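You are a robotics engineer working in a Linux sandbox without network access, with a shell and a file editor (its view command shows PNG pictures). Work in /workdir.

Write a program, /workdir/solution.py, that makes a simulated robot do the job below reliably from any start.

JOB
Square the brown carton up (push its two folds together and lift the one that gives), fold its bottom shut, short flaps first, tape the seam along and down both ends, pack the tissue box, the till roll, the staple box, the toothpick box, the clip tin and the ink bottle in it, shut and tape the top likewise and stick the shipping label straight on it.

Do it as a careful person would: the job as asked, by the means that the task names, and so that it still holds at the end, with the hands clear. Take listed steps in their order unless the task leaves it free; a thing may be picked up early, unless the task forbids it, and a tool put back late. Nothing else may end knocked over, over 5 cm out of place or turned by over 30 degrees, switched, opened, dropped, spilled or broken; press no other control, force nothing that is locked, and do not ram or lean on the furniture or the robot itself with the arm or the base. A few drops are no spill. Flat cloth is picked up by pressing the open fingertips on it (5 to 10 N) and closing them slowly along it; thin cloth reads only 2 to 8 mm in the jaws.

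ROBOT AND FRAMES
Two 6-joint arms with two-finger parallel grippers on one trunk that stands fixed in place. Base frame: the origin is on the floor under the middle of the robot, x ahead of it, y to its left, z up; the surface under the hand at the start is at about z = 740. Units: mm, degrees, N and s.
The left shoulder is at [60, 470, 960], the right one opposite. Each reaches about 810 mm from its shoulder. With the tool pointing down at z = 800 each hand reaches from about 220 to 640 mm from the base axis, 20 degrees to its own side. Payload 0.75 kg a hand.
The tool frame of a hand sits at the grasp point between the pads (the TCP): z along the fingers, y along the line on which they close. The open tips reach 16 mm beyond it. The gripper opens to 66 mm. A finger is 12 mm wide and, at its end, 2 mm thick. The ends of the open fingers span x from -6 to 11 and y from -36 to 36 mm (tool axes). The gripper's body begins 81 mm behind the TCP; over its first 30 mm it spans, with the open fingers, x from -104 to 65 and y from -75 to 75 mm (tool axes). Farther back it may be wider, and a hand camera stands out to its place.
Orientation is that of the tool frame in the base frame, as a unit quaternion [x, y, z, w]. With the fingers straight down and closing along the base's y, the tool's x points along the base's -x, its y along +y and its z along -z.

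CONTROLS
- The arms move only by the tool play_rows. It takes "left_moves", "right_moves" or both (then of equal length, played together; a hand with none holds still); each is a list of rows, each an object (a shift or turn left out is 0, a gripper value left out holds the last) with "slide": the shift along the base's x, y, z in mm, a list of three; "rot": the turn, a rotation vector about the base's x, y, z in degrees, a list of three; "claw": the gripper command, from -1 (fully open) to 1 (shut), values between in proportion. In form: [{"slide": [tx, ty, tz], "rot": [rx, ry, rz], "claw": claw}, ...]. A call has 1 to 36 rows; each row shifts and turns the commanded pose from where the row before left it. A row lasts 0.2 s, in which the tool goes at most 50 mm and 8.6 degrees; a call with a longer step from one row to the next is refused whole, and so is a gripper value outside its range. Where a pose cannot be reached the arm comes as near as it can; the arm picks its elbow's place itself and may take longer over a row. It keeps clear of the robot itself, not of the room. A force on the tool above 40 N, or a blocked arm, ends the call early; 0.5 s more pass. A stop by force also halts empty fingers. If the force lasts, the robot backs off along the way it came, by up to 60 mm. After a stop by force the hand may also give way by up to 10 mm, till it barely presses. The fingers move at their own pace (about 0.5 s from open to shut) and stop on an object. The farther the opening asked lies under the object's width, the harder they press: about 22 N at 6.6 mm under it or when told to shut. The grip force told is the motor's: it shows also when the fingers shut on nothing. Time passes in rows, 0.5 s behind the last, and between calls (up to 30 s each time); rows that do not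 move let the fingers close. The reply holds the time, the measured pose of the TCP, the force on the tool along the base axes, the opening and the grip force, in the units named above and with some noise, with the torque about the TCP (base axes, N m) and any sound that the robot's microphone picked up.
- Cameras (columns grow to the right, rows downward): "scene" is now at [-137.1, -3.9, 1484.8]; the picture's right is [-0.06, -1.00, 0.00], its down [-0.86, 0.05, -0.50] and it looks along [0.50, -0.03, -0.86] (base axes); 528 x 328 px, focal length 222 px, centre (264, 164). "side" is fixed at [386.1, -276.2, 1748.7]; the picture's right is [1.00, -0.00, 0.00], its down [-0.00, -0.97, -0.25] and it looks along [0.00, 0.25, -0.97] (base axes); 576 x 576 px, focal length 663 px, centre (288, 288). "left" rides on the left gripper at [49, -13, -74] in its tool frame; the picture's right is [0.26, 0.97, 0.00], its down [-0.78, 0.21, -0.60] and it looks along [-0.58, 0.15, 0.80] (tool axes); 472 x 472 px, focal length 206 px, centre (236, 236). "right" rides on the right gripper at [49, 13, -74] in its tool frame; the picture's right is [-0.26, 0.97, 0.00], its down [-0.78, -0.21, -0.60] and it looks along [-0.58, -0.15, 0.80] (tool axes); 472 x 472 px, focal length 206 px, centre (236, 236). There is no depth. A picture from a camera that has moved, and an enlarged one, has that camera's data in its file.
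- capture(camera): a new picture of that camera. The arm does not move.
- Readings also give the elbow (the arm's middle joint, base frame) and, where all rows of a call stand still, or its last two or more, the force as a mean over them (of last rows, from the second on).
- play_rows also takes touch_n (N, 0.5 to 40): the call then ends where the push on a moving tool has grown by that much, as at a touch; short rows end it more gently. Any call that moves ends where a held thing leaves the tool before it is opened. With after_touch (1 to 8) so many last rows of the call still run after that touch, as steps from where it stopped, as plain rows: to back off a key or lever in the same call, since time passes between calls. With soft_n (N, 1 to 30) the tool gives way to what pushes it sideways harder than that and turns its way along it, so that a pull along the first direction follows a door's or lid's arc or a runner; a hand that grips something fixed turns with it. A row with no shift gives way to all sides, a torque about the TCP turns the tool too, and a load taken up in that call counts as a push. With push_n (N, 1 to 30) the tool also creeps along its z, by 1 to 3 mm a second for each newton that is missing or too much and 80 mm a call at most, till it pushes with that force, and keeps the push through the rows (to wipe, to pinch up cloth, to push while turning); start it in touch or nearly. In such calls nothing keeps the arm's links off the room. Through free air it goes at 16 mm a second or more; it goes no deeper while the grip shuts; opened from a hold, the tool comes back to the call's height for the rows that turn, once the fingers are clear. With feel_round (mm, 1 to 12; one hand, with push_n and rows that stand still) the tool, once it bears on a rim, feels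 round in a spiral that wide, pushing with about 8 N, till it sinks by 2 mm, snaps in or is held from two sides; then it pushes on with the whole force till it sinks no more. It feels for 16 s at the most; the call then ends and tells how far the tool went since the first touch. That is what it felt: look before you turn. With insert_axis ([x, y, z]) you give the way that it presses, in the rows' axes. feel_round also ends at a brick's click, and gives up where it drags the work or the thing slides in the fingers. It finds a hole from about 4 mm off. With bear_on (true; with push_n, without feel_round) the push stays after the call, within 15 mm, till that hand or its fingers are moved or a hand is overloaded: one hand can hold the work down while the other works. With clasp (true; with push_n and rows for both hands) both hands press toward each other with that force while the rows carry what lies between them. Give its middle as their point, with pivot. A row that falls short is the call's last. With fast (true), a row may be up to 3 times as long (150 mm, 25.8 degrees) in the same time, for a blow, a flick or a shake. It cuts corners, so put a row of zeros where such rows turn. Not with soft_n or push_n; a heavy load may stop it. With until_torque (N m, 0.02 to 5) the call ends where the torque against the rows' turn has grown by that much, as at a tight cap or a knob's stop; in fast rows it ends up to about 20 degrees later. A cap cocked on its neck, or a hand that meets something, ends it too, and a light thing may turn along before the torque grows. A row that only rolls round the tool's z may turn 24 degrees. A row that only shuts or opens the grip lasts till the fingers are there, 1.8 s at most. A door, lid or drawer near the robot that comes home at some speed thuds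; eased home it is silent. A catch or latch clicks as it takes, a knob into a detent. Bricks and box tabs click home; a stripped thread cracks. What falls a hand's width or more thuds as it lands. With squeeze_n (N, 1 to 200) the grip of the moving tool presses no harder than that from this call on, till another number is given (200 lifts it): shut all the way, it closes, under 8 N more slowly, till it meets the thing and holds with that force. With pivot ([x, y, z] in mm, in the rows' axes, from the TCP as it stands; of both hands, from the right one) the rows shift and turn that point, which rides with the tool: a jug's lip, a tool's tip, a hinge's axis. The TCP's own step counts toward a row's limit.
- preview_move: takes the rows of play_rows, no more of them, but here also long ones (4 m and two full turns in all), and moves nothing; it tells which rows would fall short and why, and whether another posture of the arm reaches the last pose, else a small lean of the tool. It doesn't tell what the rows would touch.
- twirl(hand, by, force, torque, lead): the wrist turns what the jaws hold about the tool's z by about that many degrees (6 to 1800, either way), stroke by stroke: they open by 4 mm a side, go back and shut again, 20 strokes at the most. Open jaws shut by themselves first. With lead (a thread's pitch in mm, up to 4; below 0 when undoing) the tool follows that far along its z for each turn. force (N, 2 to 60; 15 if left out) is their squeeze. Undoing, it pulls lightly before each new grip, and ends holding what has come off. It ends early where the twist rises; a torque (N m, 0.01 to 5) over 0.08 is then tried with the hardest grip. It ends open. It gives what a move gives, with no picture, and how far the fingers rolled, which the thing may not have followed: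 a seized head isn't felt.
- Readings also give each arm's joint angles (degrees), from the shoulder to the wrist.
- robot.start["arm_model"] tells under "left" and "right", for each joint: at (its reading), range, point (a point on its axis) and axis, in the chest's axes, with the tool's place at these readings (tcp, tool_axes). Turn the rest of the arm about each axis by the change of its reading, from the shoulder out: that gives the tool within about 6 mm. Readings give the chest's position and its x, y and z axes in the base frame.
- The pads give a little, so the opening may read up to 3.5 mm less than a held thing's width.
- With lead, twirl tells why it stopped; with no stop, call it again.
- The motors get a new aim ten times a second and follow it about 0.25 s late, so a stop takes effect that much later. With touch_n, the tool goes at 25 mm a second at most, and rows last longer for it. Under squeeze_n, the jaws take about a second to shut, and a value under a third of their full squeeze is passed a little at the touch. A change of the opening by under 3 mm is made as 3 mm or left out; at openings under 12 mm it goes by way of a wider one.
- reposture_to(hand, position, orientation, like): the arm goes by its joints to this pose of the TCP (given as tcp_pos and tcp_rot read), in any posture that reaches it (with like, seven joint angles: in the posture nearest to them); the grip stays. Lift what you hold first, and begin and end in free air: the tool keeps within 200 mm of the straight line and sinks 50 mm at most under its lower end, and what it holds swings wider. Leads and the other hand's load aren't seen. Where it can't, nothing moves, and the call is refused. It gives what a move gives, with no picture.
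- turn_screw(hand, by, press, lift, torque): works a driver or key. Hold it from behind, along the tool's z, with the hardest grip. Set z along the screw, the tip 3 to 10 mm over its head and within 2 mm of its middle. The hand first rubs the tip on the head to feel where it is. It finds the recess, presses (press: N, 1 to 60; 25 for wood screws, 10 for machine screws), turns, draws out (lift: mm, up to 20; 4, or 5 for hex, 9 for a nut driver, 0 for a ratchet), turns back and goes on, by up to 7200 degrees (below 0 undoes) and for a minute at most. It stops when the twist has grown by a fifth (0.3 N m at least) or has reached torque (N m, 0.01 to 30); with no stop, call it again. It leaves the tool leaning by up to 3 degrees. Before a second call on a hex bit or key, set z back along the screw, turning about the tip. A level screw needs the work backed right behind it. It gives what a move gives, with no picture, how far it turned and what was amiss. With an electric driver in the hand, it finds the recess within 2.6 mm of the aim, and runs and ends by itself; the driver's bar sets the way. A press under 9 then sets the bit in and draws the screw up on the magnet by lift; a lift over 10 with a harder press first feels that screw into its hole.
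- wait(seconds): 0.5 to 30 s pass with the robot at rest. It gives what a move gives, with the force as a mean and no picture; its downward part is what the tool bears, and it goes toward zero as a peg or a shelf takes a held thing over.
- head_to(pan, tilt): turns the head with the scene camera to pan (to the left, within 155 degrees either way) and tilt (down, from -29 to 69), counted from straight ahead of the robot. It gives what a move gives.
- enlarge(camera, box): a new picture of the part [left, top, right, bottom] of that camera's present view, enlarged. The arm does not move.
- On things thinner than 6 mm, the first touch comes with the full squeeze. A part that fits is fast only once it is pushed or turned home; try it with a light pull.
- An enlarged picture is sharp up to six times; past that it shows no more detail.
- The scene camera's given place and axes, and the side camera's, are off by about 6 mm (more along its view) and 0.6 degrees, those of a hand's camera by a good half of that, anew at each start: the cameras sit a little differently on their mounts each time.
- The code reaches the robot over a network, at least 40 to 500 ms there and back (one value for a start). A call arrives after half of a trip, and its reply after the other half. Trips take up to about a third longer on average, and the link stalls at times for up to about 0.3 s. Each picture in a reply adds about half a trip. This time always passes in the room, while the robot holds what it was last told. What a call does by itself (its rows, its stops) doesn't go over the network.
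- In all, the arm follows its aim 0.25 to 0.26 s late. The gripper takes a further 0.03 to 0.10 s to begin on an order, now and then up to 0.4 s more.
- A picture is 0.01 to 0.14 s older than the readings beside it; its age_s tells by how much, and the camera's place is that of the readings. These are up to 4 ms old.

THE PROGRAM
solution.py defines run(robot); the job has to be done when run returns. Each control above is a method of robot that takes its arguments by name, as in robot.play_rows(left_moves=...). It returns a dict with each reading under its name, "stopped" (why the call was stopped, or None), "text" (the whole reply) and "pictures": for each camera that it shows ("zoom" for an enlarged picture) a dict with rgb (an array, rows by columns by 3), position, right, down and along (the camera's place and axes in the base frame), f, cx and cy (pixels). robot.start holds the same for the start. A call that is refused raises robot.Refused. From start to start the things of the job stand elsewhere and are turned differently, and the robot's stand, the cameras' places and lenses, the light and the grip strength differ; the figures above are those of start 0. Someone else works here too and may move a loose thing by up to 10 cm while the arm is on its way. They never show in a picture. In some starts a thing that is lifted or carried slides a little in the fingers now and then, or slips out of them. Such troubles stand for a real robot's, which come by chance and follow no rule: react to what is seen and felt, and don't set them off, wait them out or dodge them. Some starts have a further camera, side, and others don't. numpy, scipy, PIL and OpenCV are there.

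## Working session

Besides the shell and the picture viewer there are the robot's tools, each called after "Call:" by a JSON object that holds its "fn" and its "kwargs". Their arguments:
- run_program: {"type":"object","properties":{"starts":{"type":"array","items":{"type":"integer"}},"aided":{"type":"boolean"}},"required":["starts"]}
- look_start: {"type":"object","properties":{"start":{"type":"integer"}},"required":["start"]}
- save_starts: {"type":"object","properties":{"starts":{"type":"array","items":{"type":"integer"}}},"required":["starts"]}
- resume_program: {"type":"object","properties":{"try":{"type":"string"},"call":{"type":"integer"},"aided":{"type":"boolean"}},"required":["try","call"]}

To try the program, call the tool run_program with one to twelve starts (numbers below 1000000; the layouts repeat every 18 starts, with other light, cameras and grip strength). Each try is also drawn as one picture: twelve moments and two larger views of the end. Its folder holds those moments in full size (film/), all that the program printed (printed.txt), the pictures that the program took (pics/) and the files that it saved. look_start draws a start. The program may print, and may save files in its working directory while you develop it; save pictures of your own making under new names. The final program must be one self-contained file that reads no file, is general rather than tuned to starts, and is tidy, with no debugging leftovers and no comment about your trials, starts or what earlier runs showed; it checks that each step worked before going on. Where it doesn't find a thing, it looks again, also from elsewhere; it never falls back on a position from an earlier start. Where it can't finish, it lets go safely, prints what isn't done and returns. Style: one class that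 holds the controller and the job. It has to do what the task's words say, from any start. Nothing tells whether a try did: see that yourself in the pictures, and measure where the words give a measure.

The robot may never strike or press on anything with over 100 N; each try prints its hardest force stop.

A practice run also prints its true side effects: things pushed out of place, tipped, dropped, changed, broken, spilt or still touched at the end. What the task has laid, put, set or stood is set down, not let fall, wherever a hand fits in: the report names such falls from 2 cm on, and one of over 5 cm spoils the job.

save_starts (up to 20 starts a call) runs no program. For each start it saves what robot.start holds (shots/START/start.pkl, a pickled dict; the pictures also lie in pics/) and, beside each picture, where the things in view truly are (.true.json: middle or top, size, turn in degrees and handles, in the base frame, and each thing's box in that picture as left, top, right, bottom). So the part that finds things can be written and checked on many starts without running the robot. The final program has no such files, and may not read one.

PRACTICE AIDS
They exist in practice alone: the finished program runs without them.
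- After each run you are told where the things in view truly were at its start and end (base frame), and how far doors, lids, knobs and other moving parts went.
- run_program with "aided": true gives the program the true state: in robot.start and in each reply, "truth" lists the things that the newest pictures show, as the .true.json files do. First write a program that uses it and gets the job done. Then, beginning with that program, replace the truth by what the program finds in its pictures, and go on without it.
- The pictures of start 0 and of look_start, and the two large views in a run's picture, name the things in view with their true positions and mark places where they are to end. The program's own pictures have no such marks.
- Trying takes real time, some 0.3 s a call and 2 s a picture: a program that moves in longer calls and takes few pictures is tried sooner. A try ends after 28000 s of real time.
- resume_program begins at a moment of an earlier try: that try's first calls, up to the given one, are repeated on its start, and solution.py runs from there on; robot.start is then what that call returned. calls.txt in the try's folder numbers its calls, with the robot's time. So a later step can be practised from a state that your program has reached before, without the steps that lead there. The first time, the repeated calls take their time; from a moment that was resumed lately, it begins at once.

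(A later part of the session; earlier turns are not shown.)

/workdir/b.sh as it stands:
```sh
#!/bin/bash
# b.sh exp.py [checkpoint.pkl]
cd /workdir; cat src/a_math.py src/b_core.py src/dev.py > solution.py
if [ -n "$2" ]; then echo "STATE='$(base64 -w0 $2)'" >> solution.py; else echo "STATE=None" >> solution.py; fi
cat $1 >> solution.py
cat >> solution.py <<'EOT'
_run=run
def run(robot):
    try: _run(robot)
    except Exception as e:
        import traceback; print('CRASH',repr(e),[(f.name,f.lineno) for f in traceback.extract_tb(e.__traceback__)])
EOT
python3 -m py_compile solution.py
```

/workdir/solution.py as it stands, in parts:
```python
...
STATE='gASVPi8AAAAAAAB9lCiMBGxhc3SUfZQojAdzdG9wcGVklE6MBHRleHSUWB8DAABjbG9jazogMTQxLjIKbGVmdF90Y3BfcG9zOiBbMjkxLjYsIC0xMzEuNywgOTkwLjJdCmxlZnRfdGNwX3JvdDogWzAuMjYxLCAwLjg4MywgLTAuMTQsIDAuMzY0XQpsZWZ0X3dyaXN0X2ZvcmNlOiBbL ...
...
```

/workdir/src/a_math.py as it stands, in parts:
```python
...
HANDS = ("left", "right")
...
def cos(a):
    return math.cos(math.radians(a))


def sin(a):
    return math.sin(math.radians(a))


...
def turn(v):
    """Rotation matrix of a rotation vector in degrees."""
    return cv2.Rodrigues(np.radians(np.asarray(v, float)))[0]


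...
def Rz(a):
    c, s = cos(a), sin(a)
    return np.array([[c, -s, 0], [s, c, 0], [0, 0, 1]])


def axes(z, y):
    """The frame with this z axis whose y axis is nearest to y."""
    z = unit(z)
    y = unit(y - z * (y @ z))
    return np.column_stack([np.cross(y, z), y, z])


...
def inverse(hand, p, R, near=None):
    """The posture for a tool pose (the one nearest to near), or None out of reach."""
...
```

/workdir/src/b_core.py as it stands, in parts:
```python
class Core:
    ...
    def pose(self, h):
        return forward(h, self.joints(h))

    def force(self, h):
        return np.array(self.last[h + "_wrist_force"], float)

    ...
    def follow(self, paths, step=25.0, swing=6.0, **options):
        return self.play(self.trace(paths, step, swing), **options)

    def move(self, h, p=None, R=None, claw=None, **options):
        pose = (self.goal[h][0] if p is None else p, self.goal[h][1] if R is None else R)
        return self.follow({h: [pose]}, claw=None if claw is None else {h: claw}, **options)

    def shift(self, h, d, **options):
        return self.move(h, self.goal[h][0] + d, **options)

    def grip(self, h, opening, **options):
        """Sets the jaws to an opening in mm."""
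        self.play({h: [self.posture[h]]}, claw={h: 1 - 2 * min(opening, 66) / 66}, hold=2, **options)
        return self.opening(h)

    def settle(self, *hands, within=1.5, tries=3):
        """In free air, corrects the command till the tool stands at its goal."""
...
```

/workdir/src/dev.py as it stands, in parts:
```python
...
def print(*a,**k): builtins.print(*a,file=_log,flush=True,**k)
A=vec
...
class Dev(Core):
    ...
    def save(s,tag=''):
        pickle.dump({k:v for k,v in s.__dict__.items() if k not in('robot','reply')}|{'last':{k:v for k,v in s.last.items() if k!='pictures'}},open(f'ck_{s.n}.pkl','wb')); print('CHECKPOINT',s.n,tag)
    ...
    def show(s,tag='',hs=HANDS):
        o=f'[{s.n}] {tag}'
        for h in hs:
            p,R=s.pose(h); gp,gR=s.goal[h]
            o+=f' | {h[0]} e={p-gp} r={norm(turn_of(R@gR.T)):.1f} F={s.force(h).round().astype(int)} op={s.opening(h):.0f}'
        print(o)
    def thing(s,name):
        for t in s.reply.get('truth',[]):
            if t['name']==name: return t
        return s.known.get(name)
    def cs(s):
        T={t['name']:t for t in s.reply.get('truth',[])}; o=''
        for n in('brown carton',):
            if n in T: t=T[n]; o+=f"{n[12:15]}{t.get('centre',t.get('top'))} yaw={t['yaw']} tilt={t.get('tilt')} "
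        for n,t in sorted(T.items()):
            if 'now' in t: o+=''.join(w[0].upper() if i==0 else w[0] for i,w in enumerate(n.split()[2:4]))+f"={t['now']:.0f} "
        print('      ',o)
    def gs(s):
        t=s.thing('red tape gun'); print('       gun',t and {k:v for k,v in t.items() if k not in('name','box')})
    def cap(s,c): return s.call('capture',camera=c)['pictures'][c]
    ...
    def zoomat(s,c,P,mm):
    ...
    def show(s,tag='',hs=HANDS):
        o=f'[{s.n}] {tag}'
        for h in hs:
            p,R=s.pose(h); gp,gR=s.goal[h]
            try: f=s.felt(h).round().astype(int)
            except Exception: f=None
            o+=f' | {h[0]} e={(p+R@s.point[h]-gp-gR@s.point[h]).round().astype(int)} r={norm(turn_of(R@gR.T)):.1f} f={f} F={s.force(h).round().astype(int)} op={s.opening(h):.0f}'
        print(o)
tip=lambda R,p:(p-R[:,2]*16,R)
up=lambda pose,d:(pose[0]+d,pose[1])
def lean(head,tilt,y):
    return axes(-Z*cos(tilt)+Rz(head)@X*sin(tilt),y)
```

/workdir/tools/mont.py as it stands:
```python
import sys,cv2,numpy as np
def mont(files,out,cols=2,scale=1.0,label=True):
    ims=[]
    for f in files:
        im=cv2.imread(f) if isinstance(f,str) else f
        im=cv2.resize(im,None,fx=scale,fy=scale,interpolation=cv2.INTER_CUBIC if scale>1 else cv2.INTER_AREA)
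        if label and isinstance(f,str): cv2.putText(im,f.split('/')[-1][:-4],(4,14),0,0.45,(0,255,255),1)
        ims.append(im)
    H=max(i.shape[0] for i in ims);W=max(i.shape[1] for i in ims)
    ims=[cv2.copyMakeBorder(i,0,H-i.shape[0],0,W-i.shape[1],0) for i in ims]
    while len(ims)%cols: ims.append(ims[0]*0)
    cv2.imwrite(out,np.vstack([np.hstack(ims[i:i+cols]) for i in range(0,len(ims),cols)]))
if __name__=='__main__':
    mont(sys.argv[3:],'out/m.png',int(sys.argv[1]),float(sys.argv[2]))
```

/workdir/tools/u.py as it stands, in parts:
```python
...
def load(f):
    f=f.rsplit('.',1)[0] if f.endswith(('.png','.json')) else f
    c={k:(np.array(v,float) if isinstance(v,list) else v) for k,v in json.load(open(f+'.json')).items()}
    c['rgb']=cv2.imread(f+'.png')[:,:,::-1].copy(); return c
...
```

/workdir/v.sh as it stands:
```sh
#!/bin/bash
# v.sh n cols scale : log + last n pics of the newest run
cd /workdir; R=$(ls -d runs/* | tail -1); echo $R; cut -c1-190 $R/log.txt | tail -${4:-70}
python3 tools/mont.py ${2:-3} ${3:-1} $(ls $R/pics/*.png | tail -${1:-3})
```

View /workdir/out/m.png

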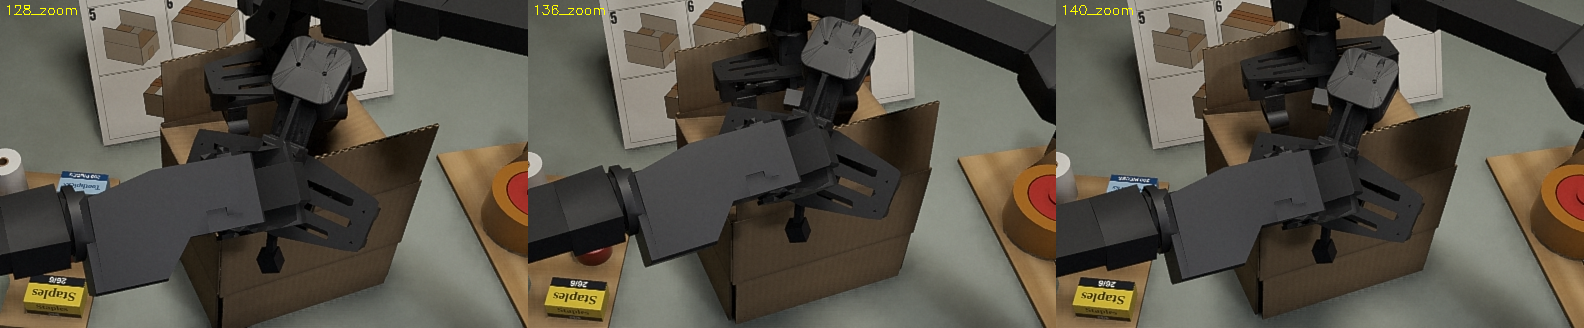

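```bash
cd /workdir && ls runs/038_start0 | head -20; tail -3 runs/038_start0/calls.txt | cut -c1-400; cat > /tmp/t.py <<'EOF'
exec(open('src/a_math.py').read()); import pickle
np.set_printoptions(precision=1,suppress=True,linewidth=200)
for f in('runs/037_start0/ck_94.pkl','runs/037_start0/ck_98.pkl','runs/038_start0/ck_101.pkl','runs/038_start0/ck_104.pkl'):
    s=pickle.load(open(f,'rb')); h='left'
    q=np.delete(np.array(s['last'][h+'_joint angles']),2)
    print('read',q,'cmd',inverse(h,*s['aim'][h],q),'posture',s['posture'][h], 'aim',s['aim'][h][0], s['last'][h+'_tcp_pos'])
print(s['last']['text'])
EOF
python3 /tmp/t.py
```

```text
calls.txt
ck_101.pkl
ck_104.pkl
film
film.png
log.txt
pics
printed.txt
solution.py
102 151.6 s play_rows
103 153.0 s play_rows
104 153.3 s enlarge
read [ 77.1  37.5  58.7 -35.8  51.4  58.8] cmd [ 76.9  37.   57.4 -35.9  51.6  58.6] posture [ 76.6  38.1  58.  -36.   53.1  55.7] aim [ 294.7 -134.1 1004. ] [291.6, -131.7, 990.2]
read [ 74.   39.6  56.1 -32.4  47.8  53.3] cmd [ 70.9  39.9  55.7 -32.9  47.2  52.8] posture [ 70.6  41.1  55.9 -33.   49.   49.9] aim [ 351.6 -127.6  986.5] [317.9, -139.0, 985.3]
read [ 73.3  44.6  47.6 -32.6  54.2  52.8] cmd [ 68.4  45.3  49.7 -31.3  50.5  50.3] posture [ 70.2  45.2  48.5 -31.4  51.5  47.4] aim [ 381.4 -122.7  960.1] [334.1, -141.5, 978.7]
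read [ 73.2  45.6  51.6 -33.6  49.5  55.4] cmd [ 69.4  46.7  53.2 -31.7  45.9  52.7] posture [ 69.1  46.4  51.9 -32.8  47.   49.3] aim [ 366.6 -131.6  926.4] [333.7, -143.6, 948.0]
clock: 153.0
left_tcp_pos: [333.7, -143.6, 948.0]
left_tcp_rot: [0.257, 0.888, -0.133, 0.358]
left_wrist_force: [-2.1, -1.1, 7.1]
left_ft_torque: [0.37, 0.05, 0.16]
left_opening: 0.0
left_gripper_force: 17.7
left_joint angles: [73.2, 45.6, 0.0, 51.6, -33.6, 49.5, 55.4]
left_elbow: [134.0, 224.9, 1127.0]
right_tcp_pos: [423.4, -124.1, 919.6]
right_tcp_rot: [-0.09, 0.99, -0.019, -0.11]
right_wrist_force: [3.9, 5.2, 4.0]
right_ft_torque: [0.04, 0.11, -0.03]
right_opening: 65.6
right_gripper_force: 0.1
right_joint angles: [41.4, 41.3, 0.0, 54.7, 5.7, 95.5, 30.9]
right_elbow: [242.1, -309.8, 1145.9]
left joints allow a turn about the tool's z of: [230.0, -120.0]
right joints allow a turn about the tool's z of: [140.0, -200.0]
chest position: [-0.0, 0.1, 959.9]
chest axes: [[1.0, 0.0, 0.0002], [0.0, 1.0, -0.0001], [-0.0002, 0.0001, 1.0]]
head pan, tilt: [-5.0, 50.0]
```

```bash
cd /workdir && cat > e.py <<'EOF'
def run(robot):
    b=Dev(robot,STATE)
    for d in([10,0,0],[0,-10,0],[0,0,10]):
        r=robot.preview_move(left_moves=[{'slide':d}]*10); print({k:v for k,v in r.items() if k not in('pictures','truth')})
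EOF
./b.sh e.py runs/037_start0/ck_94.pkl
```

```text
(no output)
```

Call:
{"fn": "resume_program", "kwargs": {"try": "038_start0", "call": 95, "aided": true}}

```text
start 0: the program ran to its end; ended at 144 s after 3 calls; force stops 0; side effects: tc carton left bottom is still touched; tc carton back bottom is still touched; tc carton right bottom is still touched; picture: runs/039_start0/film.png
truly, at the start (base frame, mm): brown carton middle [420.0, -77.0, 742.0], turned -102.0 degrees; tissue box middle [375.0, 215.0, 768.0], turned 78.0 degrees; brown carton inside top [376.0, -68.0, 823.0], turned -102.0 degrees; till roll middle [528.0, 184.0, 776.0], turned -12.0 degrees; staple box middle [355.0, 120.0, 761.0], turned 78.0 degrees; toothpick box middle [508.0, 88.0, 763.0], turned 78.0 degrees; clip tin middle [432.0, 104.0, 762.0], turned -12.0 degrees; ink bottle middle [451.0, 199.0, 779.0], turned -12.0 degrees; shipping label middle [474.0, 312.0, 823.0], turned -12.0 degrees; goods board middle [458.0, 233.0, 744.0], turned -12.0 degrees; label feeder middle [479.0, 337.0, 785.0], turned -12.0 degrees; brown carton left bottom flap middle [340.0, -34.0, 748.0], turned to 0.0 degrees (shut 90.0, open 0.0); brown carton front bottom flap middle [331.0, -58.0, 742.0], turned to 0.0 degrees (shut 90.0, open 0.0); brown carton back bottom flap middle [297.0, -214.0, 751.0], turned to 0.0 degrees (shut 90.0, open 0.0); brown carton left wall middle [425.0, -52.0, 748.0], turned to 2.0 degrees (shut 90.0, open 0.0); brown carton back wall middle [386.0, -233.0, 751.0], turned to 178.0 degrees (shut 90.0, open 0.0)
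truly, at the end (base frame, mm): brown carton middle [326.0, -161.0, 871.0], turned -75.0 degrees; tissue box middle [375.0, 215.0, 768.0], turned 78.0 degrees; brown carton inside top [406.0, -140.0, 916.0], turned -75.0 degrees; till roll middle [528.0, 184.0, 776.0], turned -12.0 degrees; staple box middle [355.0, 120.0, 761.0], turned 78.0 degrees; toothpick box middle [508.0, 88.0, 763.0], turned 78.0 degrees; clip tin middle [432.0, 104.0, 762.0], turned -12.0 degrees; ink bottle middle [451.0, 199.0, 779.0], turned -12.0 degrees; shipping label middle [474.0, 312.0, 823.0], turned -12.0 degrees; brown carton front bottom flap middle [326.0, -161.0, 963.0], turned to -1.3 degrees (shut 90.0, open 0.0); brown carton left bottom flap middle [390.0, -72.0, 910.0], turned to 101.9 degrees (shut 90.0, open 0.0); brown carton back bottom flap middle [484.0, -113.0, 963.0], turned to -1.5 degrees (shut 90.0, open 0.0); brown carton right bottom flap middle [420.0, -202.0, 911.0], turned to 99.6 degrees (shut 90.0, open 0.0); brown carton back wall middle [483.0, -114.0, 871.0], turned to 87.8 degrees (shut 90.0, open 0.0); brown carton left wall middle [378.0, -34.0, 871.0], turned to 92.2 degrees (shut 90.0, open 0.0); brown carton right wall middle [432.0, -241.0, 871.0], turned to 92.2 degrees (shut 90.0, open 0.0)
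truly, parts that move: brown carton left bottom flap turns from 90 (shut) to 0 (open) degrees: 0 at the start, 0 to 102.1 on the way, 101.9 at the end; brown carton front bottom flap turns from 90 (shut) to 0 (open) degrees: 0 at the start, -1.3 to 0 on the way, -1.3 at the end; brown carton back bottom flap turns from 90 (shut) to 0 (open) degrees: 0 at the start, -1.5 to 0 on the way, -1.5 at the end; brown carton left wall turns from 90 (shut) to 0 (open) degrees: 2 at the start, 2 to 92.3 on the way, 92.2 at the end; brown carton back wall turns from 90 (shut) to 0 (open) degrees: 178 at the start, 87.7 to 178 on the way, 87.8 at the end; brown carton right bottom flap turns from 90 (shut) to 0 (open) degrees: 101.1 at the start, 99.6 to 101.1 on the way, 99.6 at the end; brown carton right wall turns from 90 (shut) to 0 (open) degrees: 92.3 at the start, 92.2 to 92.3 on the way, 92.2 at the end
```

```bash
cd /workdir && cat $(ls -d runs/* | tail -1)/log.txt | cut -c1-1500
```

```text
{'stopped': None, 'text': 'left hand would fall short: row 9, 10 (row 9: the arm would meet the other arm; short by 10.0 mm and 0.0 degrees; no clear posture reaches the last pose from here; it does with the tool turned by [-8.0, -12.0, 1.0] degrees about the base axes)', 'left hand would fall short': 'row 9, 10 (row 9: the arm would meet the other arm; short by 10.0 mm and 0.0 degrees; no clear posture reaches the last pose from here; it does with the tool turned by [-8.0, -12.0, 1.0] degrees about the base axes)'}
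{'stopped': None, 'text': 'left hand would fall short: row 6, 7, 8, 9, 10 (row 6: the arm is stretched; short by 7.0 mm and 0.0 degrees; no clear posture reaches the last pose from here)', 'left hand would fall short': 'row 6, 7, 8, 9, 10 (row 6: the arm is stretched; short by 7.0 mm and 0.0 degrees; no clear posture reaches the last pose from here)'}
{'stopped': None, 'text': 'every row is in reach', 'every row is in reach': ''}
```

```bash
cd /workdir
cut -c1-150 runs/029_start0/log.txt | head -30
```

```text
       [345.0, -187.0, 872.0] yaw=-88.0 tilt=90 Bw=45 Lb=0 Lt=0 Lw=135 Rb=-0 Rt=-0 Rw=135 
       [327.0, -151.0, 871.0] yaw=-81.0 tilt=90 Bw=80 Lb=0 Lt=0 Lw=100 Rb=-0 Rt=-0 Rw=100 
       [327.0, -151.0, 871.0] yaw=-81.0 tilt=90 Bb=0 Bw=80 Fb=0 Lb=0 Lw=100 Rb=-0 Rw=100 
[387. -19. 918.] [ 0.3 -0.9  0. ]
[ 421. -230.  918.] [-0.3  0.9  0. ]
{'left': array([51.1, 17.5, 81. ,  9.9, 58.2, 66.2]), 'right': array([13.3, 12.9, 87.7, 25.1, 82.6, -9.3])} {'left': array([ 60.7,  17.8, 122.7, 165.5
       [327.0, -151.0, 871.0] yaw=-81.0 tilt=90 Bb=0 Bw=80 Fb=0 Lb=0 Lw=100 Rb=-0 Rw=100 
CHECKPOINT 71 
[72] 10 | l e=[2.3 2.  0.7] r=0.5 F=[-8 12 -3] op=0 | r e=[ 3.5 -5.   2.5] r=1.0 F=[ 4 -2  2] op=0
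       [328.0, -150.0, 871.0] yaw=-81.0 tilt=90 Bb=0 Bw=81 Fb=0 Lb=6 Lw=99 Rb=4 Rw=99 
[73] 30 | l e=[5.3 4.8 2.8] r=0.8 F=[-9 17  1] op=0 | r e=[  8.2 -12.7   2.8] r=1.7 F=[ 0 -8  5] op=0
       [331.0, -150.0, 871.0] yaw=-82.0 tilt=90 Bb=-2 Bw=80 Fb=-1 Lb=22 Lw=100 Rb=16 Rw=100 
[74] 50 | l e=[5.8 4.2 4.9] r=0.9 F=[-9 16  1] op=0 | r e=[ 10.5 -12.6   6.3] r=2.0 F=[ 2 -6  8] op=0
       [331.0, -150.0, 871.0] yaw=-82.0 tilt=90 Bb=-6 Bw=80 Fb=-4 Lb=40 Lw=100 Rb=34 Rw=100 
[75] 70 | l e=[4.5 1.5 9.5] r=0.9 F=[-8 15  4] op=0 | r e=[ 11.9 -11.5   8.6] r=2.3 F=[ 3 -5  9] op=0
       [331.0, -150.0, 871.0] yaw=-82.0 tilt=90 Bb=-7 Bw=83 Fb=-7 Lb=55 Lw=97 Rb=54 Rw=97 
[76] 90 | l e=[-0.6 -4.3 13.4] r=1.7 F=[ 0  0 11] op=0 | r e=[12.1 -7.5 10.7] r=2.4 F=[ 4 -3 10] op=0
       [328.0, -147.0, 871.0] yaw=-81.0 tilt=90 Bb=-4 Bw=87 Fb=-4 Lb=73 Lw=93 Rb=75 Rw=93 
[77] 70 | l e=[-2.9 -4.2 -0.5] r=0.3 F=[ 1 -3 -1] op=0 | r e=[ 6.5 -6.3  1.9] r=1.2 F=[ 1 -2 -3] op=0
       [323.0, -144.0, 871.0] yaw=-82.0 tilt=90 Bb=-2 Bw=87 Fb=-2 Lb=67 Lw=93 Rb=64 Rw=93 
[78] 50 | l e=[-1.8 -3.3 -2.7] r=0.3 F=[ 10 -16   2] op=0 | r e=[ 4.  -4.1  0.9] r=0.9 F=[ 1  0 -5] op=0
       [323.0, -142.0, 871.0] yaw=-83.0 tilt=90 Bb=-2 Bw=87 Fb=-2 Lb=50 Lw=93 Rb=46 Rw=93 
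[79] 30 | l e=[-1.7 -3.2 -5.5] r=0.4 F=[ 10 -14   3] op=0 | r e=[ 2.8 -2.5  1.2] r=0.7 F=[ 2  2 -4] op=0
       [323.0, -142.0, 871.0] yaw=-83.0 tilt=90 Bb=-2 Bw=87 Fb=-2 Lb=36 Lw=93 Rb=37 Rw=93 
[80] 60 | l e=[ 0.1 -0.1  1.6] r=0.2 F=[-10  15  -2] op=0 | r e=[ 5.2 -5.   2.6] r=1.0 F=[2 0 5] op=0
       [325.0, -142.0, 871.0] yaw=-83.0 tilt=90 Bb=-2 Bw=86 Fb=-2 Lb=54 Lw=94 Rb=53 Rw=94 
[81] 90 | l e=[ 0.8 -2.6  9.1] r=1.0 F=[-1  4  7] op=0 | r e=[ 8.4 -4.   8.5] r=1.9 F=[ 3 -1  8] op=0
       [326.0, -142.0, 871.0] yaw=-83.0 tilt=90 Bb=-2 Bw=87 Fb=-2 Lb=77 Lw=93 Rb=77 Rw=93 
[82] 105 | l e=[-1.4 -5.3  7.5] r=1.3 F=[  8 -14   5] op=0 | r e=[4.5 1.7 7.4] r=1.1 F=[2 4 6] op=0
       [324.0, -142.0, 871.0] yaw=-83.0 tilt=90 Bb=-2 Bw=88 Fb=-2 Lb=93 Lw=92 Rb=92 Rw=92 
```

```bash
cd /workdir && cat > e.py <<'EOF'
def run(robot):
    b=Dev(robot,STATE)
    def frame():
        t=b.thing('brown carton inside'); return A(*t['top'][:2],918),Rz(t['yaw'])
    O,C=frame(); u,v=C[:,0],C[:,1]
    W=lambda a,c,z: O+C@A(a,c,z)
    arcl=lambda s,c,r,a,off=5:W(c,s*(80-r*sin(a)+off*cos(a)),3.5+r*cos(a)+off*sin(a))
    b.shift('left',-v*40+Z*10)
    RL2=lean(-45,50,Z); print(RL2[:,0],b.posture['left'],inverse('left',b.goal['left'][0],RL2,b.posture['left']))
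    if RL2[:,0]@v<0: RL2=RL2@Rz(180)
    L2=lambda a:tip(RL2,arcl(-1,-15,62,a))
    b.follow({'left':[(b.goal['left'][0],RL2),L2(-5)]})
    p,R=b.goal['right']; b.move('right',*tip(turn(-u*12)@R,p+R[:,2]*16-Z*8)); b.show(); b.zoomat('scene',O,170)
    for a in(5,15,30,45,60,75,90):
        b.push['left']=6*v*cos(a)-Z*6; b.push['right']=-6*v*cos(a)-Z*5
        b.follow({'left':[L2(a)],'right':[b.goal['right']]},step=6); b.show(a); b.cs()
        if a==45: b.zoomat('scene',O,170)
    b.zoomat('scene',O,170); b.cs(); b.save()
    b.push['right']=Z*0; b.move('right',b.goal['right'][0]+Z*60); b.move('right',b.goal['right'][0]+Z*70,lean(40,15,b.goal['right'][1][:,1])); b.zoomat('scene',O,170); b.cs(); b.save()
    O,C=frame(); u,v=C[:,0],C[:,1]
    RR2=lean(105,40,Z)
    if RR2[:,0]@v>0: RR2=RR2@Rz(180)
    print(b.posture, inverse('right',*tip(RR2,O),b.posture['right']))
    R2=lambda a:tip(RR2,arcl(1,15,62,a))
    b.follow({'right':[up(R2(-10),Z*45+u*60),up(R2(-15),u*40),R2(-10)]},claw={'right':1})
    for a in(5,15,30,45,60,75,90):
        b.push['right']=-6*v*cos(a)-Z*6; b.push['left']=5*v*cos(a)-Z*8
        b.follow({'right':[R2(a)],'left':[b.goal['left']]},step=6); b.show(a); b.cs()
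    b.zoomat('scene',O,170); b.cs(); b.save()
    b.push={h:Z*0 for h in HANDS}
    b.follow({'right':[R2(65),R2(35),up(R2(20),Z*50)],'left':[L2(65),L2(35),up(L2(10),-v*30)]},step=10); b.zoomat('scene',O,170); b.cs(); b.save()
EOF
./b.sh e.py runs/037_start0/ck_94.pkl
```

```text
(no output)
```

Call:
{"fn": "resume_program", "kwargs": {"try": "037_start0", "call": 94, "aided": true}}

```text
start 0: the program ran to its end; ended at 164 s after 16 calls; force stops 0; side effects: tc carton is still touched; picture: runs/040_start0/film.png
truly, at the start (base frame, mm): brown carton middle [420.0, -77.0, 742.0], turned -102.0 degrees; tissue box middle [375.0, 215.0, 768.0], turned 78.0 degrees; brown carton inside top [376.0, -68.0, 823.0], turned -102.0 degrees; till roll middle [528.0, 184.0, 776.0], turned -12.0 degrees; staple box middle [355.0, 120.0, 761.0], turned 78.0 degrees; toothpick box middle [508.0, 88.0, 763.0], turned 78.0 degrees; clip tin middle [432.0, 104.0, 762.0], turned -12.0 degrees; ink bottle middle [451.0, 199.0, 779.0], turned -12.0 degrees; shipping label middle [474.0, 312.0, 823.0], turned -12.0 degrees; goods board middle [458.0, 233.0, 744.0], turned -12.0 degrees; label feeder middle [479.0, 337.0, 785.0], turned -12.0 degrees; brown carton left bottom flap middle [340.0, -34.0, 748.0], turned to 0.0 degrees (shut 90.0, open 0.0); brown carton front bottom flap middle [331.0, -58.0, 742.0], turned to 0.0 degrees (shut 90.0, open 0.0); brown carton back bottom flap middle [297.0, -214.0, 751.0], turned to 0.0 degrees (shut 90.0, open 0.0); brown carton left wall middle [425.0, -52.0, 748.0], turned to 2.0 degrees (shut 90.0, open 0.0); brown carton back wall middle [386.0, -233.0, 751.0], turned to 178.0 degrees (shut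 90.0, open 0.0)
truly, at the end (base frame, mm): brown carton middle [385.0, -137.0, 871.0], turned -84.0 degrees; tissue box middle [375.0, 215.0, 768.0], turned 78.0 degrees; brown carton inside top [467.0, -128.0, 916.0], turned -84.0 degrees; till roll middle [528.0, 184.0, 776.0], turned -12.0 degrees; staple box middle [355.0, 120.0, 761.0], turned 78.0 degrees; toothpick box middle [508.0, 88.0, 763.0], turned 78.0 degrees; clip tin middle [432.0, 104.0, 762.0], turned -12.0 degrees; ink bottle middle [451.0, 199.0, 779.0], turned -12.0 degrees; shipping label middle [474.0, 312.0, 823.0], turned -12.0 degrees; brown carton front bottom flap middle [386.0, -137.0, 963.0], turned to 1.5 degrees (shut 90.0, open 0.0); brown carton left bottom flap middle [460.0, -57.0, 935.0], turned to 66.4 degrees (shut 90.0, open 0.0); brown carton right bottom flap middle [473.0, -196.0, 935.0], turned to 65.9 degrees (shut 90.0, open 0.0); brown carton front top flap middle [385.0, -137.0, 780.0], turned to -0.2 degrees (shut 90.0, open 0.0); brown carton left wall middle [455.0, -20.0, 871.0], turned to 91.6 degrees (shut 90.0, open 0.0); brown carton back bottom flap middle [547.0, -115.0, 963.0], turned to 1.2 degrees (shut 90.0, open 0.0); brown carton right wall middle [478.0, -232.0, 871.0], turned to 91.6 degrees (shut 90.0, open 0.0)
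truly, parts that move: brown carton left bottom flap turns from 90 (shut) to 0 (open) degrees: 0 at the start, 0 to 115.5 on the way, 66.4 at the end; brown carton front bottom flap turns from 90 (shut) to 0 (open) degrees: 0 at the start, -1.3 to 9.1 on the way, 1.5 at the end; brown carton back bottom flap turns from 90 (shut) to 0 (open) degrees: 0 at the start, -1.5 to 7.6 on the way, 1.2 at the end; brown carton left wall turns from 90 (shut) to 0 (open) degrees: 2 at the start, 2 to 92.4 on the way, 91.6 at the end; brown carton back wall turns from 90 (shut) to 0 (open) degrees: 178 at the start, 87.6 to 178 on the way, 87.6 at the end; brown carton right bottom flap turns from 90 (shut) to 0 (open) degrees: 101.1 at the start, 65.9 to 113 on the way, 65.9 at the end; brown carton right wall turns from 90 (shut) to 0 (open) degrees: 92.3 at the start, 91.6 to 92.4 on the way, 91.6 at the end; brown carton front top flap turns from 90 (shut) to 0 (open) degrees: -0.2 at the start, -0.2 to -0.2 on the way, -0.2 at the end
```

```bash
cd /workdir && ./v.sh 6 3 1
```

```text
runs/040_start0
[0.7 0.7 0. ] [ 80.9  38.6  55.2 -37.   57.4  58.2] [ 79.6  32.8  67.8 -40.1  42.4 -34.2]
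[97]  | l e=[ 0 -2  1] r=0.7 f=[ 1 -2 -1] F=[-3 12 -1] op=0 | r e=[4 0 8] r=1.5 f=[-3 -3  1] F=[-8 -7  2] op=66
[99] 5 | l e=[ 11   5 -12] r=1.8 f=[ 6 -3 -6] F=[-6 -1  4] op=0 | r e=[-1  1  1] r=0.7 f=[-5 -2 -5] F=[ 1 -2  4] op=65
       [336.0, -156.0, 878.0] yaw=-76.0 tilt=93 Bb=-1 Bw=88 Fb=9 Lb=114 Lw=92 Rb=112 Rw=92 
[100] 15 | l e=[  6   3 -11] r=1.6 f=[ 9 -7 -8] F=[-6  2  3] op=0 | r e=[-1  1  1] r=0.7 f=[-5 -2 -5] F=[-3 -5  4] op=65
       [340.0, -155.0, 881.0] yaw=-76.0 tilt=94 Bb=1 Bw=88 Fb=9 Lb=115 Lw=92 Rb=113 Rw=92 
[101] 30 | l e=[ -4  -1 -12] r=1.3 f=[ 11 -10 -11] F=[-8 -3  4] op=0 | r e=[-2  1  0] r=0.8 f=[-3 -1 -5] F=[-5 -8  4] op=65
       [344.0, -154.0, 881.0] yaw=-76.0 tilt=94 Bb=4 Bw=88 Fb=9 Lb=116 Lw=92 Rb=113 Rw=92 
[102] 45 | l e=[-16  -4 -17] r=2.0 f=[10 -6 -9] F=[-9 -2  3] op=0 | r e=[0 1 0] r=0.5 f=[-3 -1 -4] F=[-1 -3  4] op=65
       [349.0, -153.0, 881.0] yaw=-76.0 tilt=94 Bb=6 Bw=88 Fb=8 Lb=115 Lw=92 Rb=113 Rw=92 
[104] 60 | l e=[-27 -10 -16] r=2.5 f=[ 13 -10 -13] F=[-7 -3  5] op=0 | r e=[ 1  1 -2] r=0.4 f=[-5 -3  0] F=[5 4 5] op=65
       [352.0, -152.0, 879.0] yaw=-76.0 tilt=94 Bb=7 Bw=88 Fb=5 Lb=115 Lw=92 Rb=113 Rw=92 
[105] 75 | l e=[-28 -10 -17] r=2.4 f=[ 13 -13 -12] F=[-6 -2  5] op=0 | r e=[ 5 -2  0] r=0.5 f=[-3 -1 -4] F=[-3 -4  3] op=65
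       [362.0, -149.0, 871.0] yaw=-78.0 tilt=90 Bb=7 Bw=88 Fb=3 Lb=112 Lw=92 Rb=110 Rw=92 
[106] 90 | l e=[-29 -11 -15] r=2.3 f=[ 13 -16 -14] F=[-4 -4  5] op=0 | r e=[ 6 -2  0] r=0.8 f=[-3 -2 -3] F=[2 2 5] op=65
       [363.0, -148.0, 871.0] yaw=-79.0 tilt=90 Bb=8 Bw=88 Fb=3 Lb=112 Lw=92 Rb=110 Rw=92 
       [363.0, -148.0, 871.0] yaw=-79.0 tilt=90 Bb=8 Bw=88 Fb=3 Lb=112 Lw=92 Rb=110 Rw=92 
CHECKPOINT 107 
       [385.0, -137.0, 871.0] yaw=-84.0 tilt=90 Bb=1 Fb=2 Ft=-0 Lb=66 Lw=92 Rb=66 Rw=92 
CHECKPOINT 110 
{'left': array([ 66.9,  40.1,  66.5, -34.6,  30.1, -44.7]), 'right': array([43.4, 16.8, 73.4, -0.9, 74.8, 35. ])} [25.2 31.3 78.5 42.9 68.5 -5.6]
CRASH Trouble('the right arm does not reach [ 573. -203. 1039.] None') [('run', 389), ('run', 380), ('follow', 242), ('trace', 236)]
```

View /workdir/out/m.png

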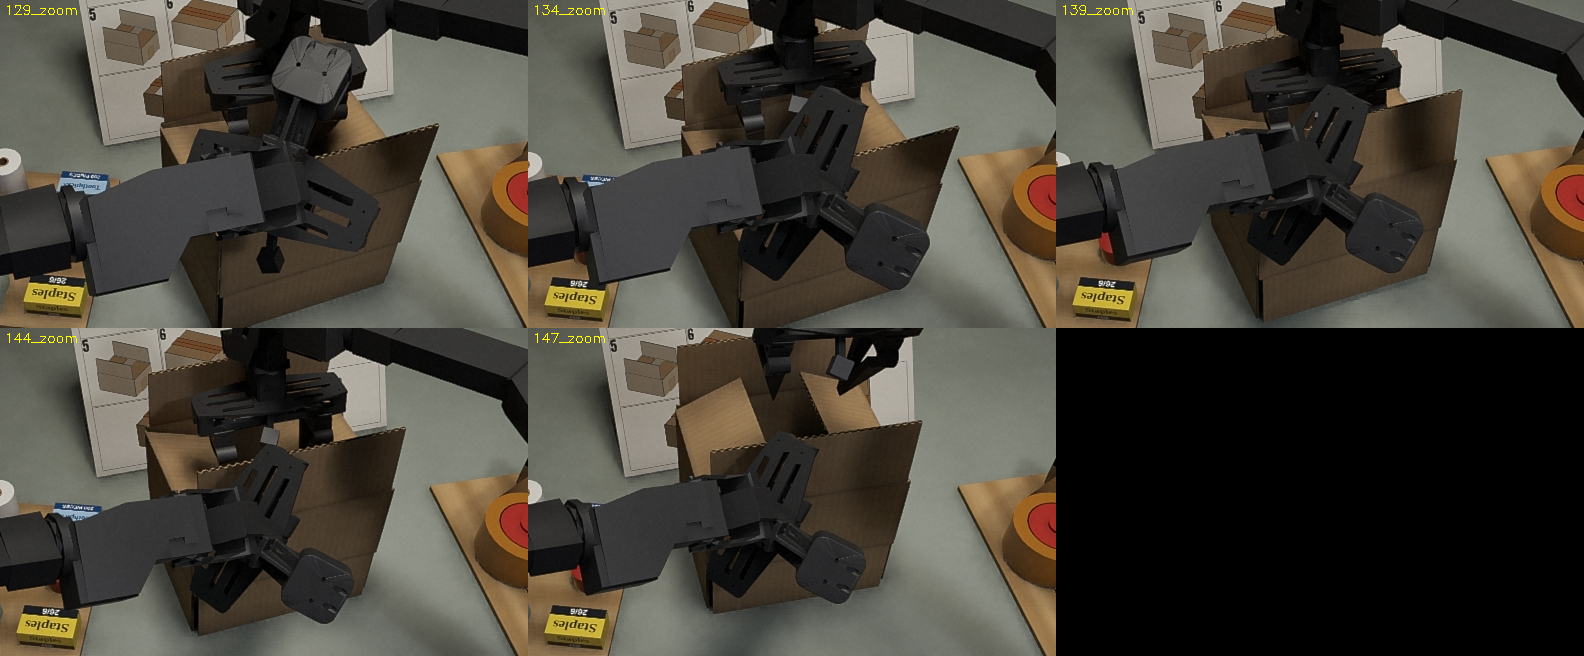

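```bash
cd /workdir && cat > e.py <<'EOF'
def run(robot):
    b=Dev(robot,STATE)
    def frame():
        t=b.thing('brown carton inside'); return A(*t['top'][:2],918),Rz(t['yaw'])
    O,C=frame(); u,v=C[:,0],C[:,1]
    W=lambda a,c,z: O+C@A(a,c,z)
    arcl=lambda s,c,r,a,off=2:W(c,s*(80-r*sin(a)+off*cos(a)),3.5+r*cos(a)+off*sin(a))
    b.shift('left',-v*20+Z*40)
    R0=axes(-Z*cos(58)+u*sin(58),v)
    L=lambda a:tip(turn(-u*a)@R0,arcl(-1,-55,55,a))
    b.follow({'left':[up(L(0),Z*45-u*20)]},claw={'left':0.2}); b.settle('left'); b.follow({'left':[L(0)]},step=10)
    p,R=b.goal['right']; b.move('right',*tip(turn(-u*12)@R,p+R[:,2]*16-Z*8)); b.grip('left',0); b.show(); b.zoomat('scene',O,170); b.save()
    for a in(0,10,20,35,50,60):
        b.push['left']=min(a/2,5)*v*cos(a)-Z*7; b.push['right']=-min(a/2,4)*v*cos(a)-Z*5
        b.follow({'left':[L(a)],'right':[b.goal['right']]},step=6); b.show(a); b.cs()
    b.zoomat('scene',O,170); b.cs(); b.save()
    b.push['right']=Z*0; b.push['left']=-Z*7; b.follow({'right':[up(b.goal['right'],Z*60)],'left':[L(60)]}); b.move('right',b.goal['right'][0]+Z*70,lean(40,15,b.goal['right'][1][:,1])); b.show(); b.zoomat('scene',O,170); b.cs(); b.save()
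EOF
./b.sh e.py runs/037_start0/ck_94.pkl
```

```text
(no output)
```

Call:
{"fn": "resume_program", "kwargs": {"try": "037_start0", "call": 94, "aided": true}}

```text
start 0: the program ran to its end; ended at 164 s after 18 calls; force stops 0; side effects: tc carton front bottom is still touched; picture: runs/041_start0/film.png
truly, at the start (base frame, mm): brown carton middle [420.0, -77.0, 742.0], turned -102.0 degrees; tissue box middle [375.0, 215.0, 768.0], turned 78.0 degrees; brown carton inside top [376.0, -68.0, 823.0], turned -102.0 degrees; till roll middle [528.0, 184.0, 776.0], turned -12.0 degrees; staple box middle [355.0, 120.0, 761.0], turned 78.0 degrees; toothpick box middle [508.0, 88.0, 763.0], turned 78.0 degrees; clip tin middle [432.0, 104.0, 762.0], turned -12.0 degrees; ink bottle middle [451.0, 199.0, 779.0], turned -12.0 degrees; shipping label middle [474.0, 312.0, 823.0], turned -12.0 degrees; goods board middle [458.0, 233.0, 744.0], turned -12.0 degrees; label feeder middle [479.0, 337.0, 785.0], turned -12.0 degrees; brown carton left bottom flap middle [340.0, -34.0, 748.0], turned to 0.0 degrees (shut 90.0, open 0.0); brown carton front bottom flap middle [331.0, -58.0, 742.0], turned to 0.0 degrees (shut 90.0, open 0.0); brown carton back bottom flap middle [297.0, -214.0, 751.0], turned to 0.0 degrees (shut 90.0, open 0.0); brown carton left wall middle [425.0, -52.0, 748.0], turned to 2.0 degrees (shut 90.0, open 0.0); brown carton back wall middle [386.0, -233.0, 751.0], turned to 178.0 degrees (shut 90.0, open 0.0)
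truly, at the end (base frame, mm): brown carton middle [329.0, -159.0, 871.0], turned -76.0 degrees; tissue box middle [375.0, 215.0, 768.0], turned 78.0 degrees; brown carton inside top [408.0, -138.0, 916.0], turned -76.0 degrees; till roll middle [528.0, 184.0, 776.0], turned -12.0 degrees; staple box middle [355.0, 120.0, 761.0], turned 78.0 degrees; toothpick box middle [508.0, 88.0, 763.0], turned 78.0 degrees; clip tin middle [432.0, 104.0, 762.0], turned -12.0 degrees; ink bottle middle [451.0, 199.0, 779.0], turned -12.0 degrees; shipping label middle [474.0, 312.0, 823.0], turned -12.0 degrees; brown carton left bottom flap middle [393.0, -71.0, 921.0], turned to 86.7 degrees (shut 90.0, open 0.0); brown carton front bottom flap middle [363.0, -150.0, 943.0], turned to 59.7 degrees (shut 90.0, open 0.0); brown carton left wall middle [381.0, -32.0, 871.0], turned to 91.9 degrees (shut 90.0, open 0.0); brown carton back bottom flap middle [487.0, -113.0, 963.0], turned to -1.4 degrees (shut 90.0, open 0.0); brown carton right bottom flap middle [423.0, -200.0, 919.0], turned to 88.9 degrees (shut 90.0, open 0.0); brown carton back wall middle [486.0, -113.0, 871.0], turned to 88.1 degrees (shut 90.0, open 0.0); brown carton left top flap middle [381.0, -32.0, 784.0], turned to 0.0 degrees (shut 90.0, open 0.0)
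truly, parts that move: brown carton left bottom flap turns from 90 (shut) to 0 (open) degrees: 0 at the start, 0 to 112.3 on the way, 86.7 at the end; brown carton front bottom flap turns from 90 (shut) to 0 (open) degrees: 0 at the start, -1.3 to 59.7 on the way, 59.7 at the end; brown carton back bottom flap turns from 90 (shut) to 0 (open) degrees: 0 at the start, -1.5 to 0 on the way, -1.4 at the end; brown carton left wall turns from 90 (shut) to 0 (open) degrees: 2 at the start, 2 to 92.3 on the way, 91.9 at the end; brown carton back wall turns from 90 (shut) to 0 (open) degrees: 178 at the start, 87.7 to 178 on the way, 88.1 at the end; brown carton right bottom flap turns from 90 (shut) to 0 (open) degrees: 101.1 at the start, 88.9 to 109.8 on the way, 88.9 at the end; brown carton right wall turns from 90 (shut) to 0 (open) degrees: 92.3 at the start, 91.9 to 92.3 on the way, 91.9 at the end; brown carton left top flap turns from 90 (shut) to 0 (open) degrees: 0 at the start, 0 to 0 on the way, 0 at the end
```

```bash
cd /workdir && ./v.sh 3 3 1
```

```text
runs/041_start0
[101]  | l e=[4 0 5] r=0.7 f=[ 1 -4  0] F=[-6  9  1] op=3 | r e=[4 0 8] r=0.9 f=[ 1  1 -4] F=[-10  -8   1] op=66
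CHECKPOINT 102 
[103] 0 | l e=[3 0 4] r=0.6 f=[ 0 -2 -6] F=[-2  8  8] op=3 | r e=[4 0 5] r=0.7 f=[ 0  0 -7] F=[-1 -1  6] op=66
       [327.0, -161.0, 871.0] yaw=-75.0 tilt=90 Bb=-1 Bw=88 Fb=-0 Lb=109 Lw=92 Rb=107 Rw=92 
[104] 10 | l e=[5 3 5] r=1.5 f=[ 1  8 -1] F=[-8  3  6] op=3 | r e=[2 0 3] r=0.4 f=[-3 -1 -6] F=[3 1 6] op=65
       [329.0, -159.0, 871.0] yaw=-76.0 tilt=90 Bb=-1 Bw=88 Fb=9 Lb=110 Lw=92 Rb=108 Rw=92 
[105] 20 | l e=[7 3 3] r=1.5 f=[2 5 0] F=[-8  4  9] op=3 | r e=[1 0 2] r=0.5 f=[-3 -1 -6] F=[ 1 -1  5] op=65
       [330.0, -158.0, 871.0] yaw=-76.0 tilt=90 Bb=-1 Bw=88 Fb=18 Lb=111 Lw=92 Rb=109 Rw=92 
[106] 35 | l e=[8 4 3] r=1.5 f=[2 4 0] F=[-8  4  8] op=3 | r e=[1 0 1] r=0.5 f=[-2  0 -6] F=[-3 -5  3] op=66
       [330.0, -158.0, 871.0] yaw=-76.0 tilt=90 Bb=-1 Bw=88 Fb=34 Lb=111 Lw=92 Rb=109 Rw=92 
[107] 50 | l e=[10  4  3] r=1.7 f=[ 1  3 -1] F=[-7  4  8] op=3 | r e=[1 0 1] r=0.4 f=[-2 -1 -4] F=[4 2 5] op=66
       [331.0, -158.0, 871.0] yaw=-76.0 tilt=90 Bb=-1 Bw=88 Fb=49 Lb=112 Lw=92 Rb=110 Rw=92 
[108] 60 | l e=[9 4 2] r=1.9 f=[ 0  4 -1] F=[-6  4  9] op=3 | r e=[1 0 1] r=0.4 f=[-2 -1 -4] F=[3 3 5] op=66
       [331.0, -158.0, 871.0] yaw=-76.0 tilt=90 Bb=-1 Bw=88 Fb=59 Lb=112 Lw=92 Rb=110 Rw=92 
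       [331.0, -158.0, 871.0] yaw=-76.0 tilt=90 Bb=-1 Bw=88 Fb=59 Lb=112 Lw=92 Rb=110 Rw=92 
CHECKPOINT 109 
[111]  | l e=[8 4 2] r=1.3 f=[ 0  0 -2] F=[-5  5  8] op=3 | r e=[ 3 -1  2] r=0.5 f=[2 2 0] F=[9 8 3] op=66
       [329.0, -159.0, 871.0] yaw=-76.0 tilt=90 Bb=-1 Bw=88 Fb=60 Lb=87 Lt=0 Lw=92 Rb=89 
CHECKPOINT 112 
```

View /workdir/out/m.png

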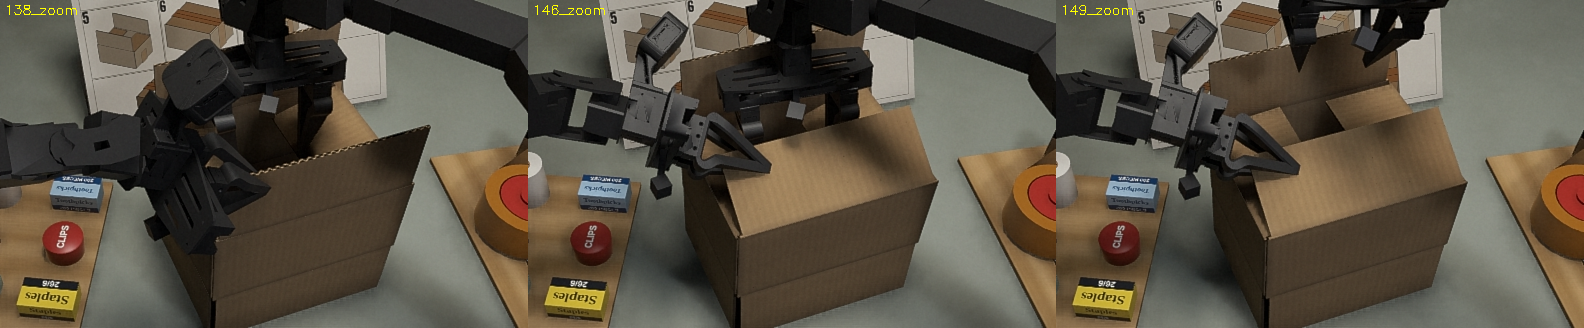

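```bash
cd /workdir
cat > e.py <<'EOF'
def run(robot):
    b=Dev(robot,STATE)
    def frame():
        t=b.thing('brown carton inside'); return A(*t['top'][:2],918),Rz(t['yaw'])
    O,C=frame(); u,v=C[:,0],C[:,1]
    W=lambda a,c,z: O+C@A(a,c,z)
    arcl=lambda s,c,r,a,off=2:W(c,s*(80-r*sin(a)+off*cos(a)),3.5+r*cos(a)+off*sin(a))
    R0=axes(-Z*cos(45)-u*sin(45),-v)
    Rr=lambda a:tip(turn(u*a)@R0,arcl(1,50,55,a))
    b.follow({'right':[up(Rr(0),Z*45+u*20)]},claw={'right':0.2}); b.settle('right'); b.follow({'right':[Rr(0)]},step=10); b.grip('right',0); print(b.posture)
    b.push['right']=-Z*5
    b.follow({'right':[Rr(a) for a in(0,20,40,55,68)]},step=8); b.show(); b.zoomat('scene',O,170); b.cs()
    b.push['right']=Z*0; b.follow({'right':[Rr(50),Rr(35)]},step=10); b.grip('right',20); b.shift('right',-b.goal['right'][1][:,2]*60); b.cs()
    RP=axes(-Z*cos(20)-u*sin(20),-v)
    P=lambda a:tip(RP,arcl(1,25,68,a,5)-v*34)
    b.follow({'right':[up(P(20),Z*30)]},claw={'right':-1}); b.follow({'right':[P(20),P(40),P(66)]},step=8); b.show(); b.zoomat('scene',O,170); b.cs(); b.save()
    b.push['left']=Z*0; b.grip('left',16); b.shift('left',-b.goal['left'][1][:,2]*70); b.cs()
    b.push['right']=-Z*12; b.follow({'right':[tip(RP,W(25,0,10))]},step=8); b.show(); b.zoomat('scene',O,170); b.cs(); b.save()
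    O,C=frame(); u,v=C[:,0],C[:,1]
    RH=axes(-Z*cos(45)+u*sin(45),v)
    b.follow({'left':[tip(RH,W(-60,0,50))]},claw={'left':-0.3}); b.follow({'left':[tip(RH,W(-60,0,12))]},step=8)
    b.push['left']=-Z*14; b.move('left'); b.push['right']=Z*0; b.shift('right',Z*60+u*60); b.show(); b.zoomat('scene',O,170); b.cs(); b.save()
    G=A(381,-464,777); C=Rz(5); gx,gy=C[:,0],C[:,1]
    R=lambda a:axes(gx*cos(a)-Z*sin(a),gy)
    P=G+C@A(-90,-17,0)
    T=lambda p,a:(p-R(a)[:,2]*10,R(a))
    b.move('right',*T(P+Z*200,60)); b.move('right',*T(P+Z*40,60)); b.settle('right'); b.move('right',*T(P,60),step=10); b.settle('right')
    print(b.grip('right',0))
    nose=G+C@A(153,-17,-29); r0=P-nose
    b.load['right']=(Z*2,A(0,0,10))
    b.follow({'right':[T(nose+turn(gy*a)@r0-gx*a*1.0,max(a,60)) for a in (20,40,60,75,90)]},step=12)
    b.load['right']=(Z*4,A(0,0,130))
    b.shift('right',Z*60,step=10); b.cap('right'); b.gs(); print(b.pose('right')); b.save()
EOF
./b.sh e.py runs/041_start0/ck_112.pkl
```

```text
(no output)
```

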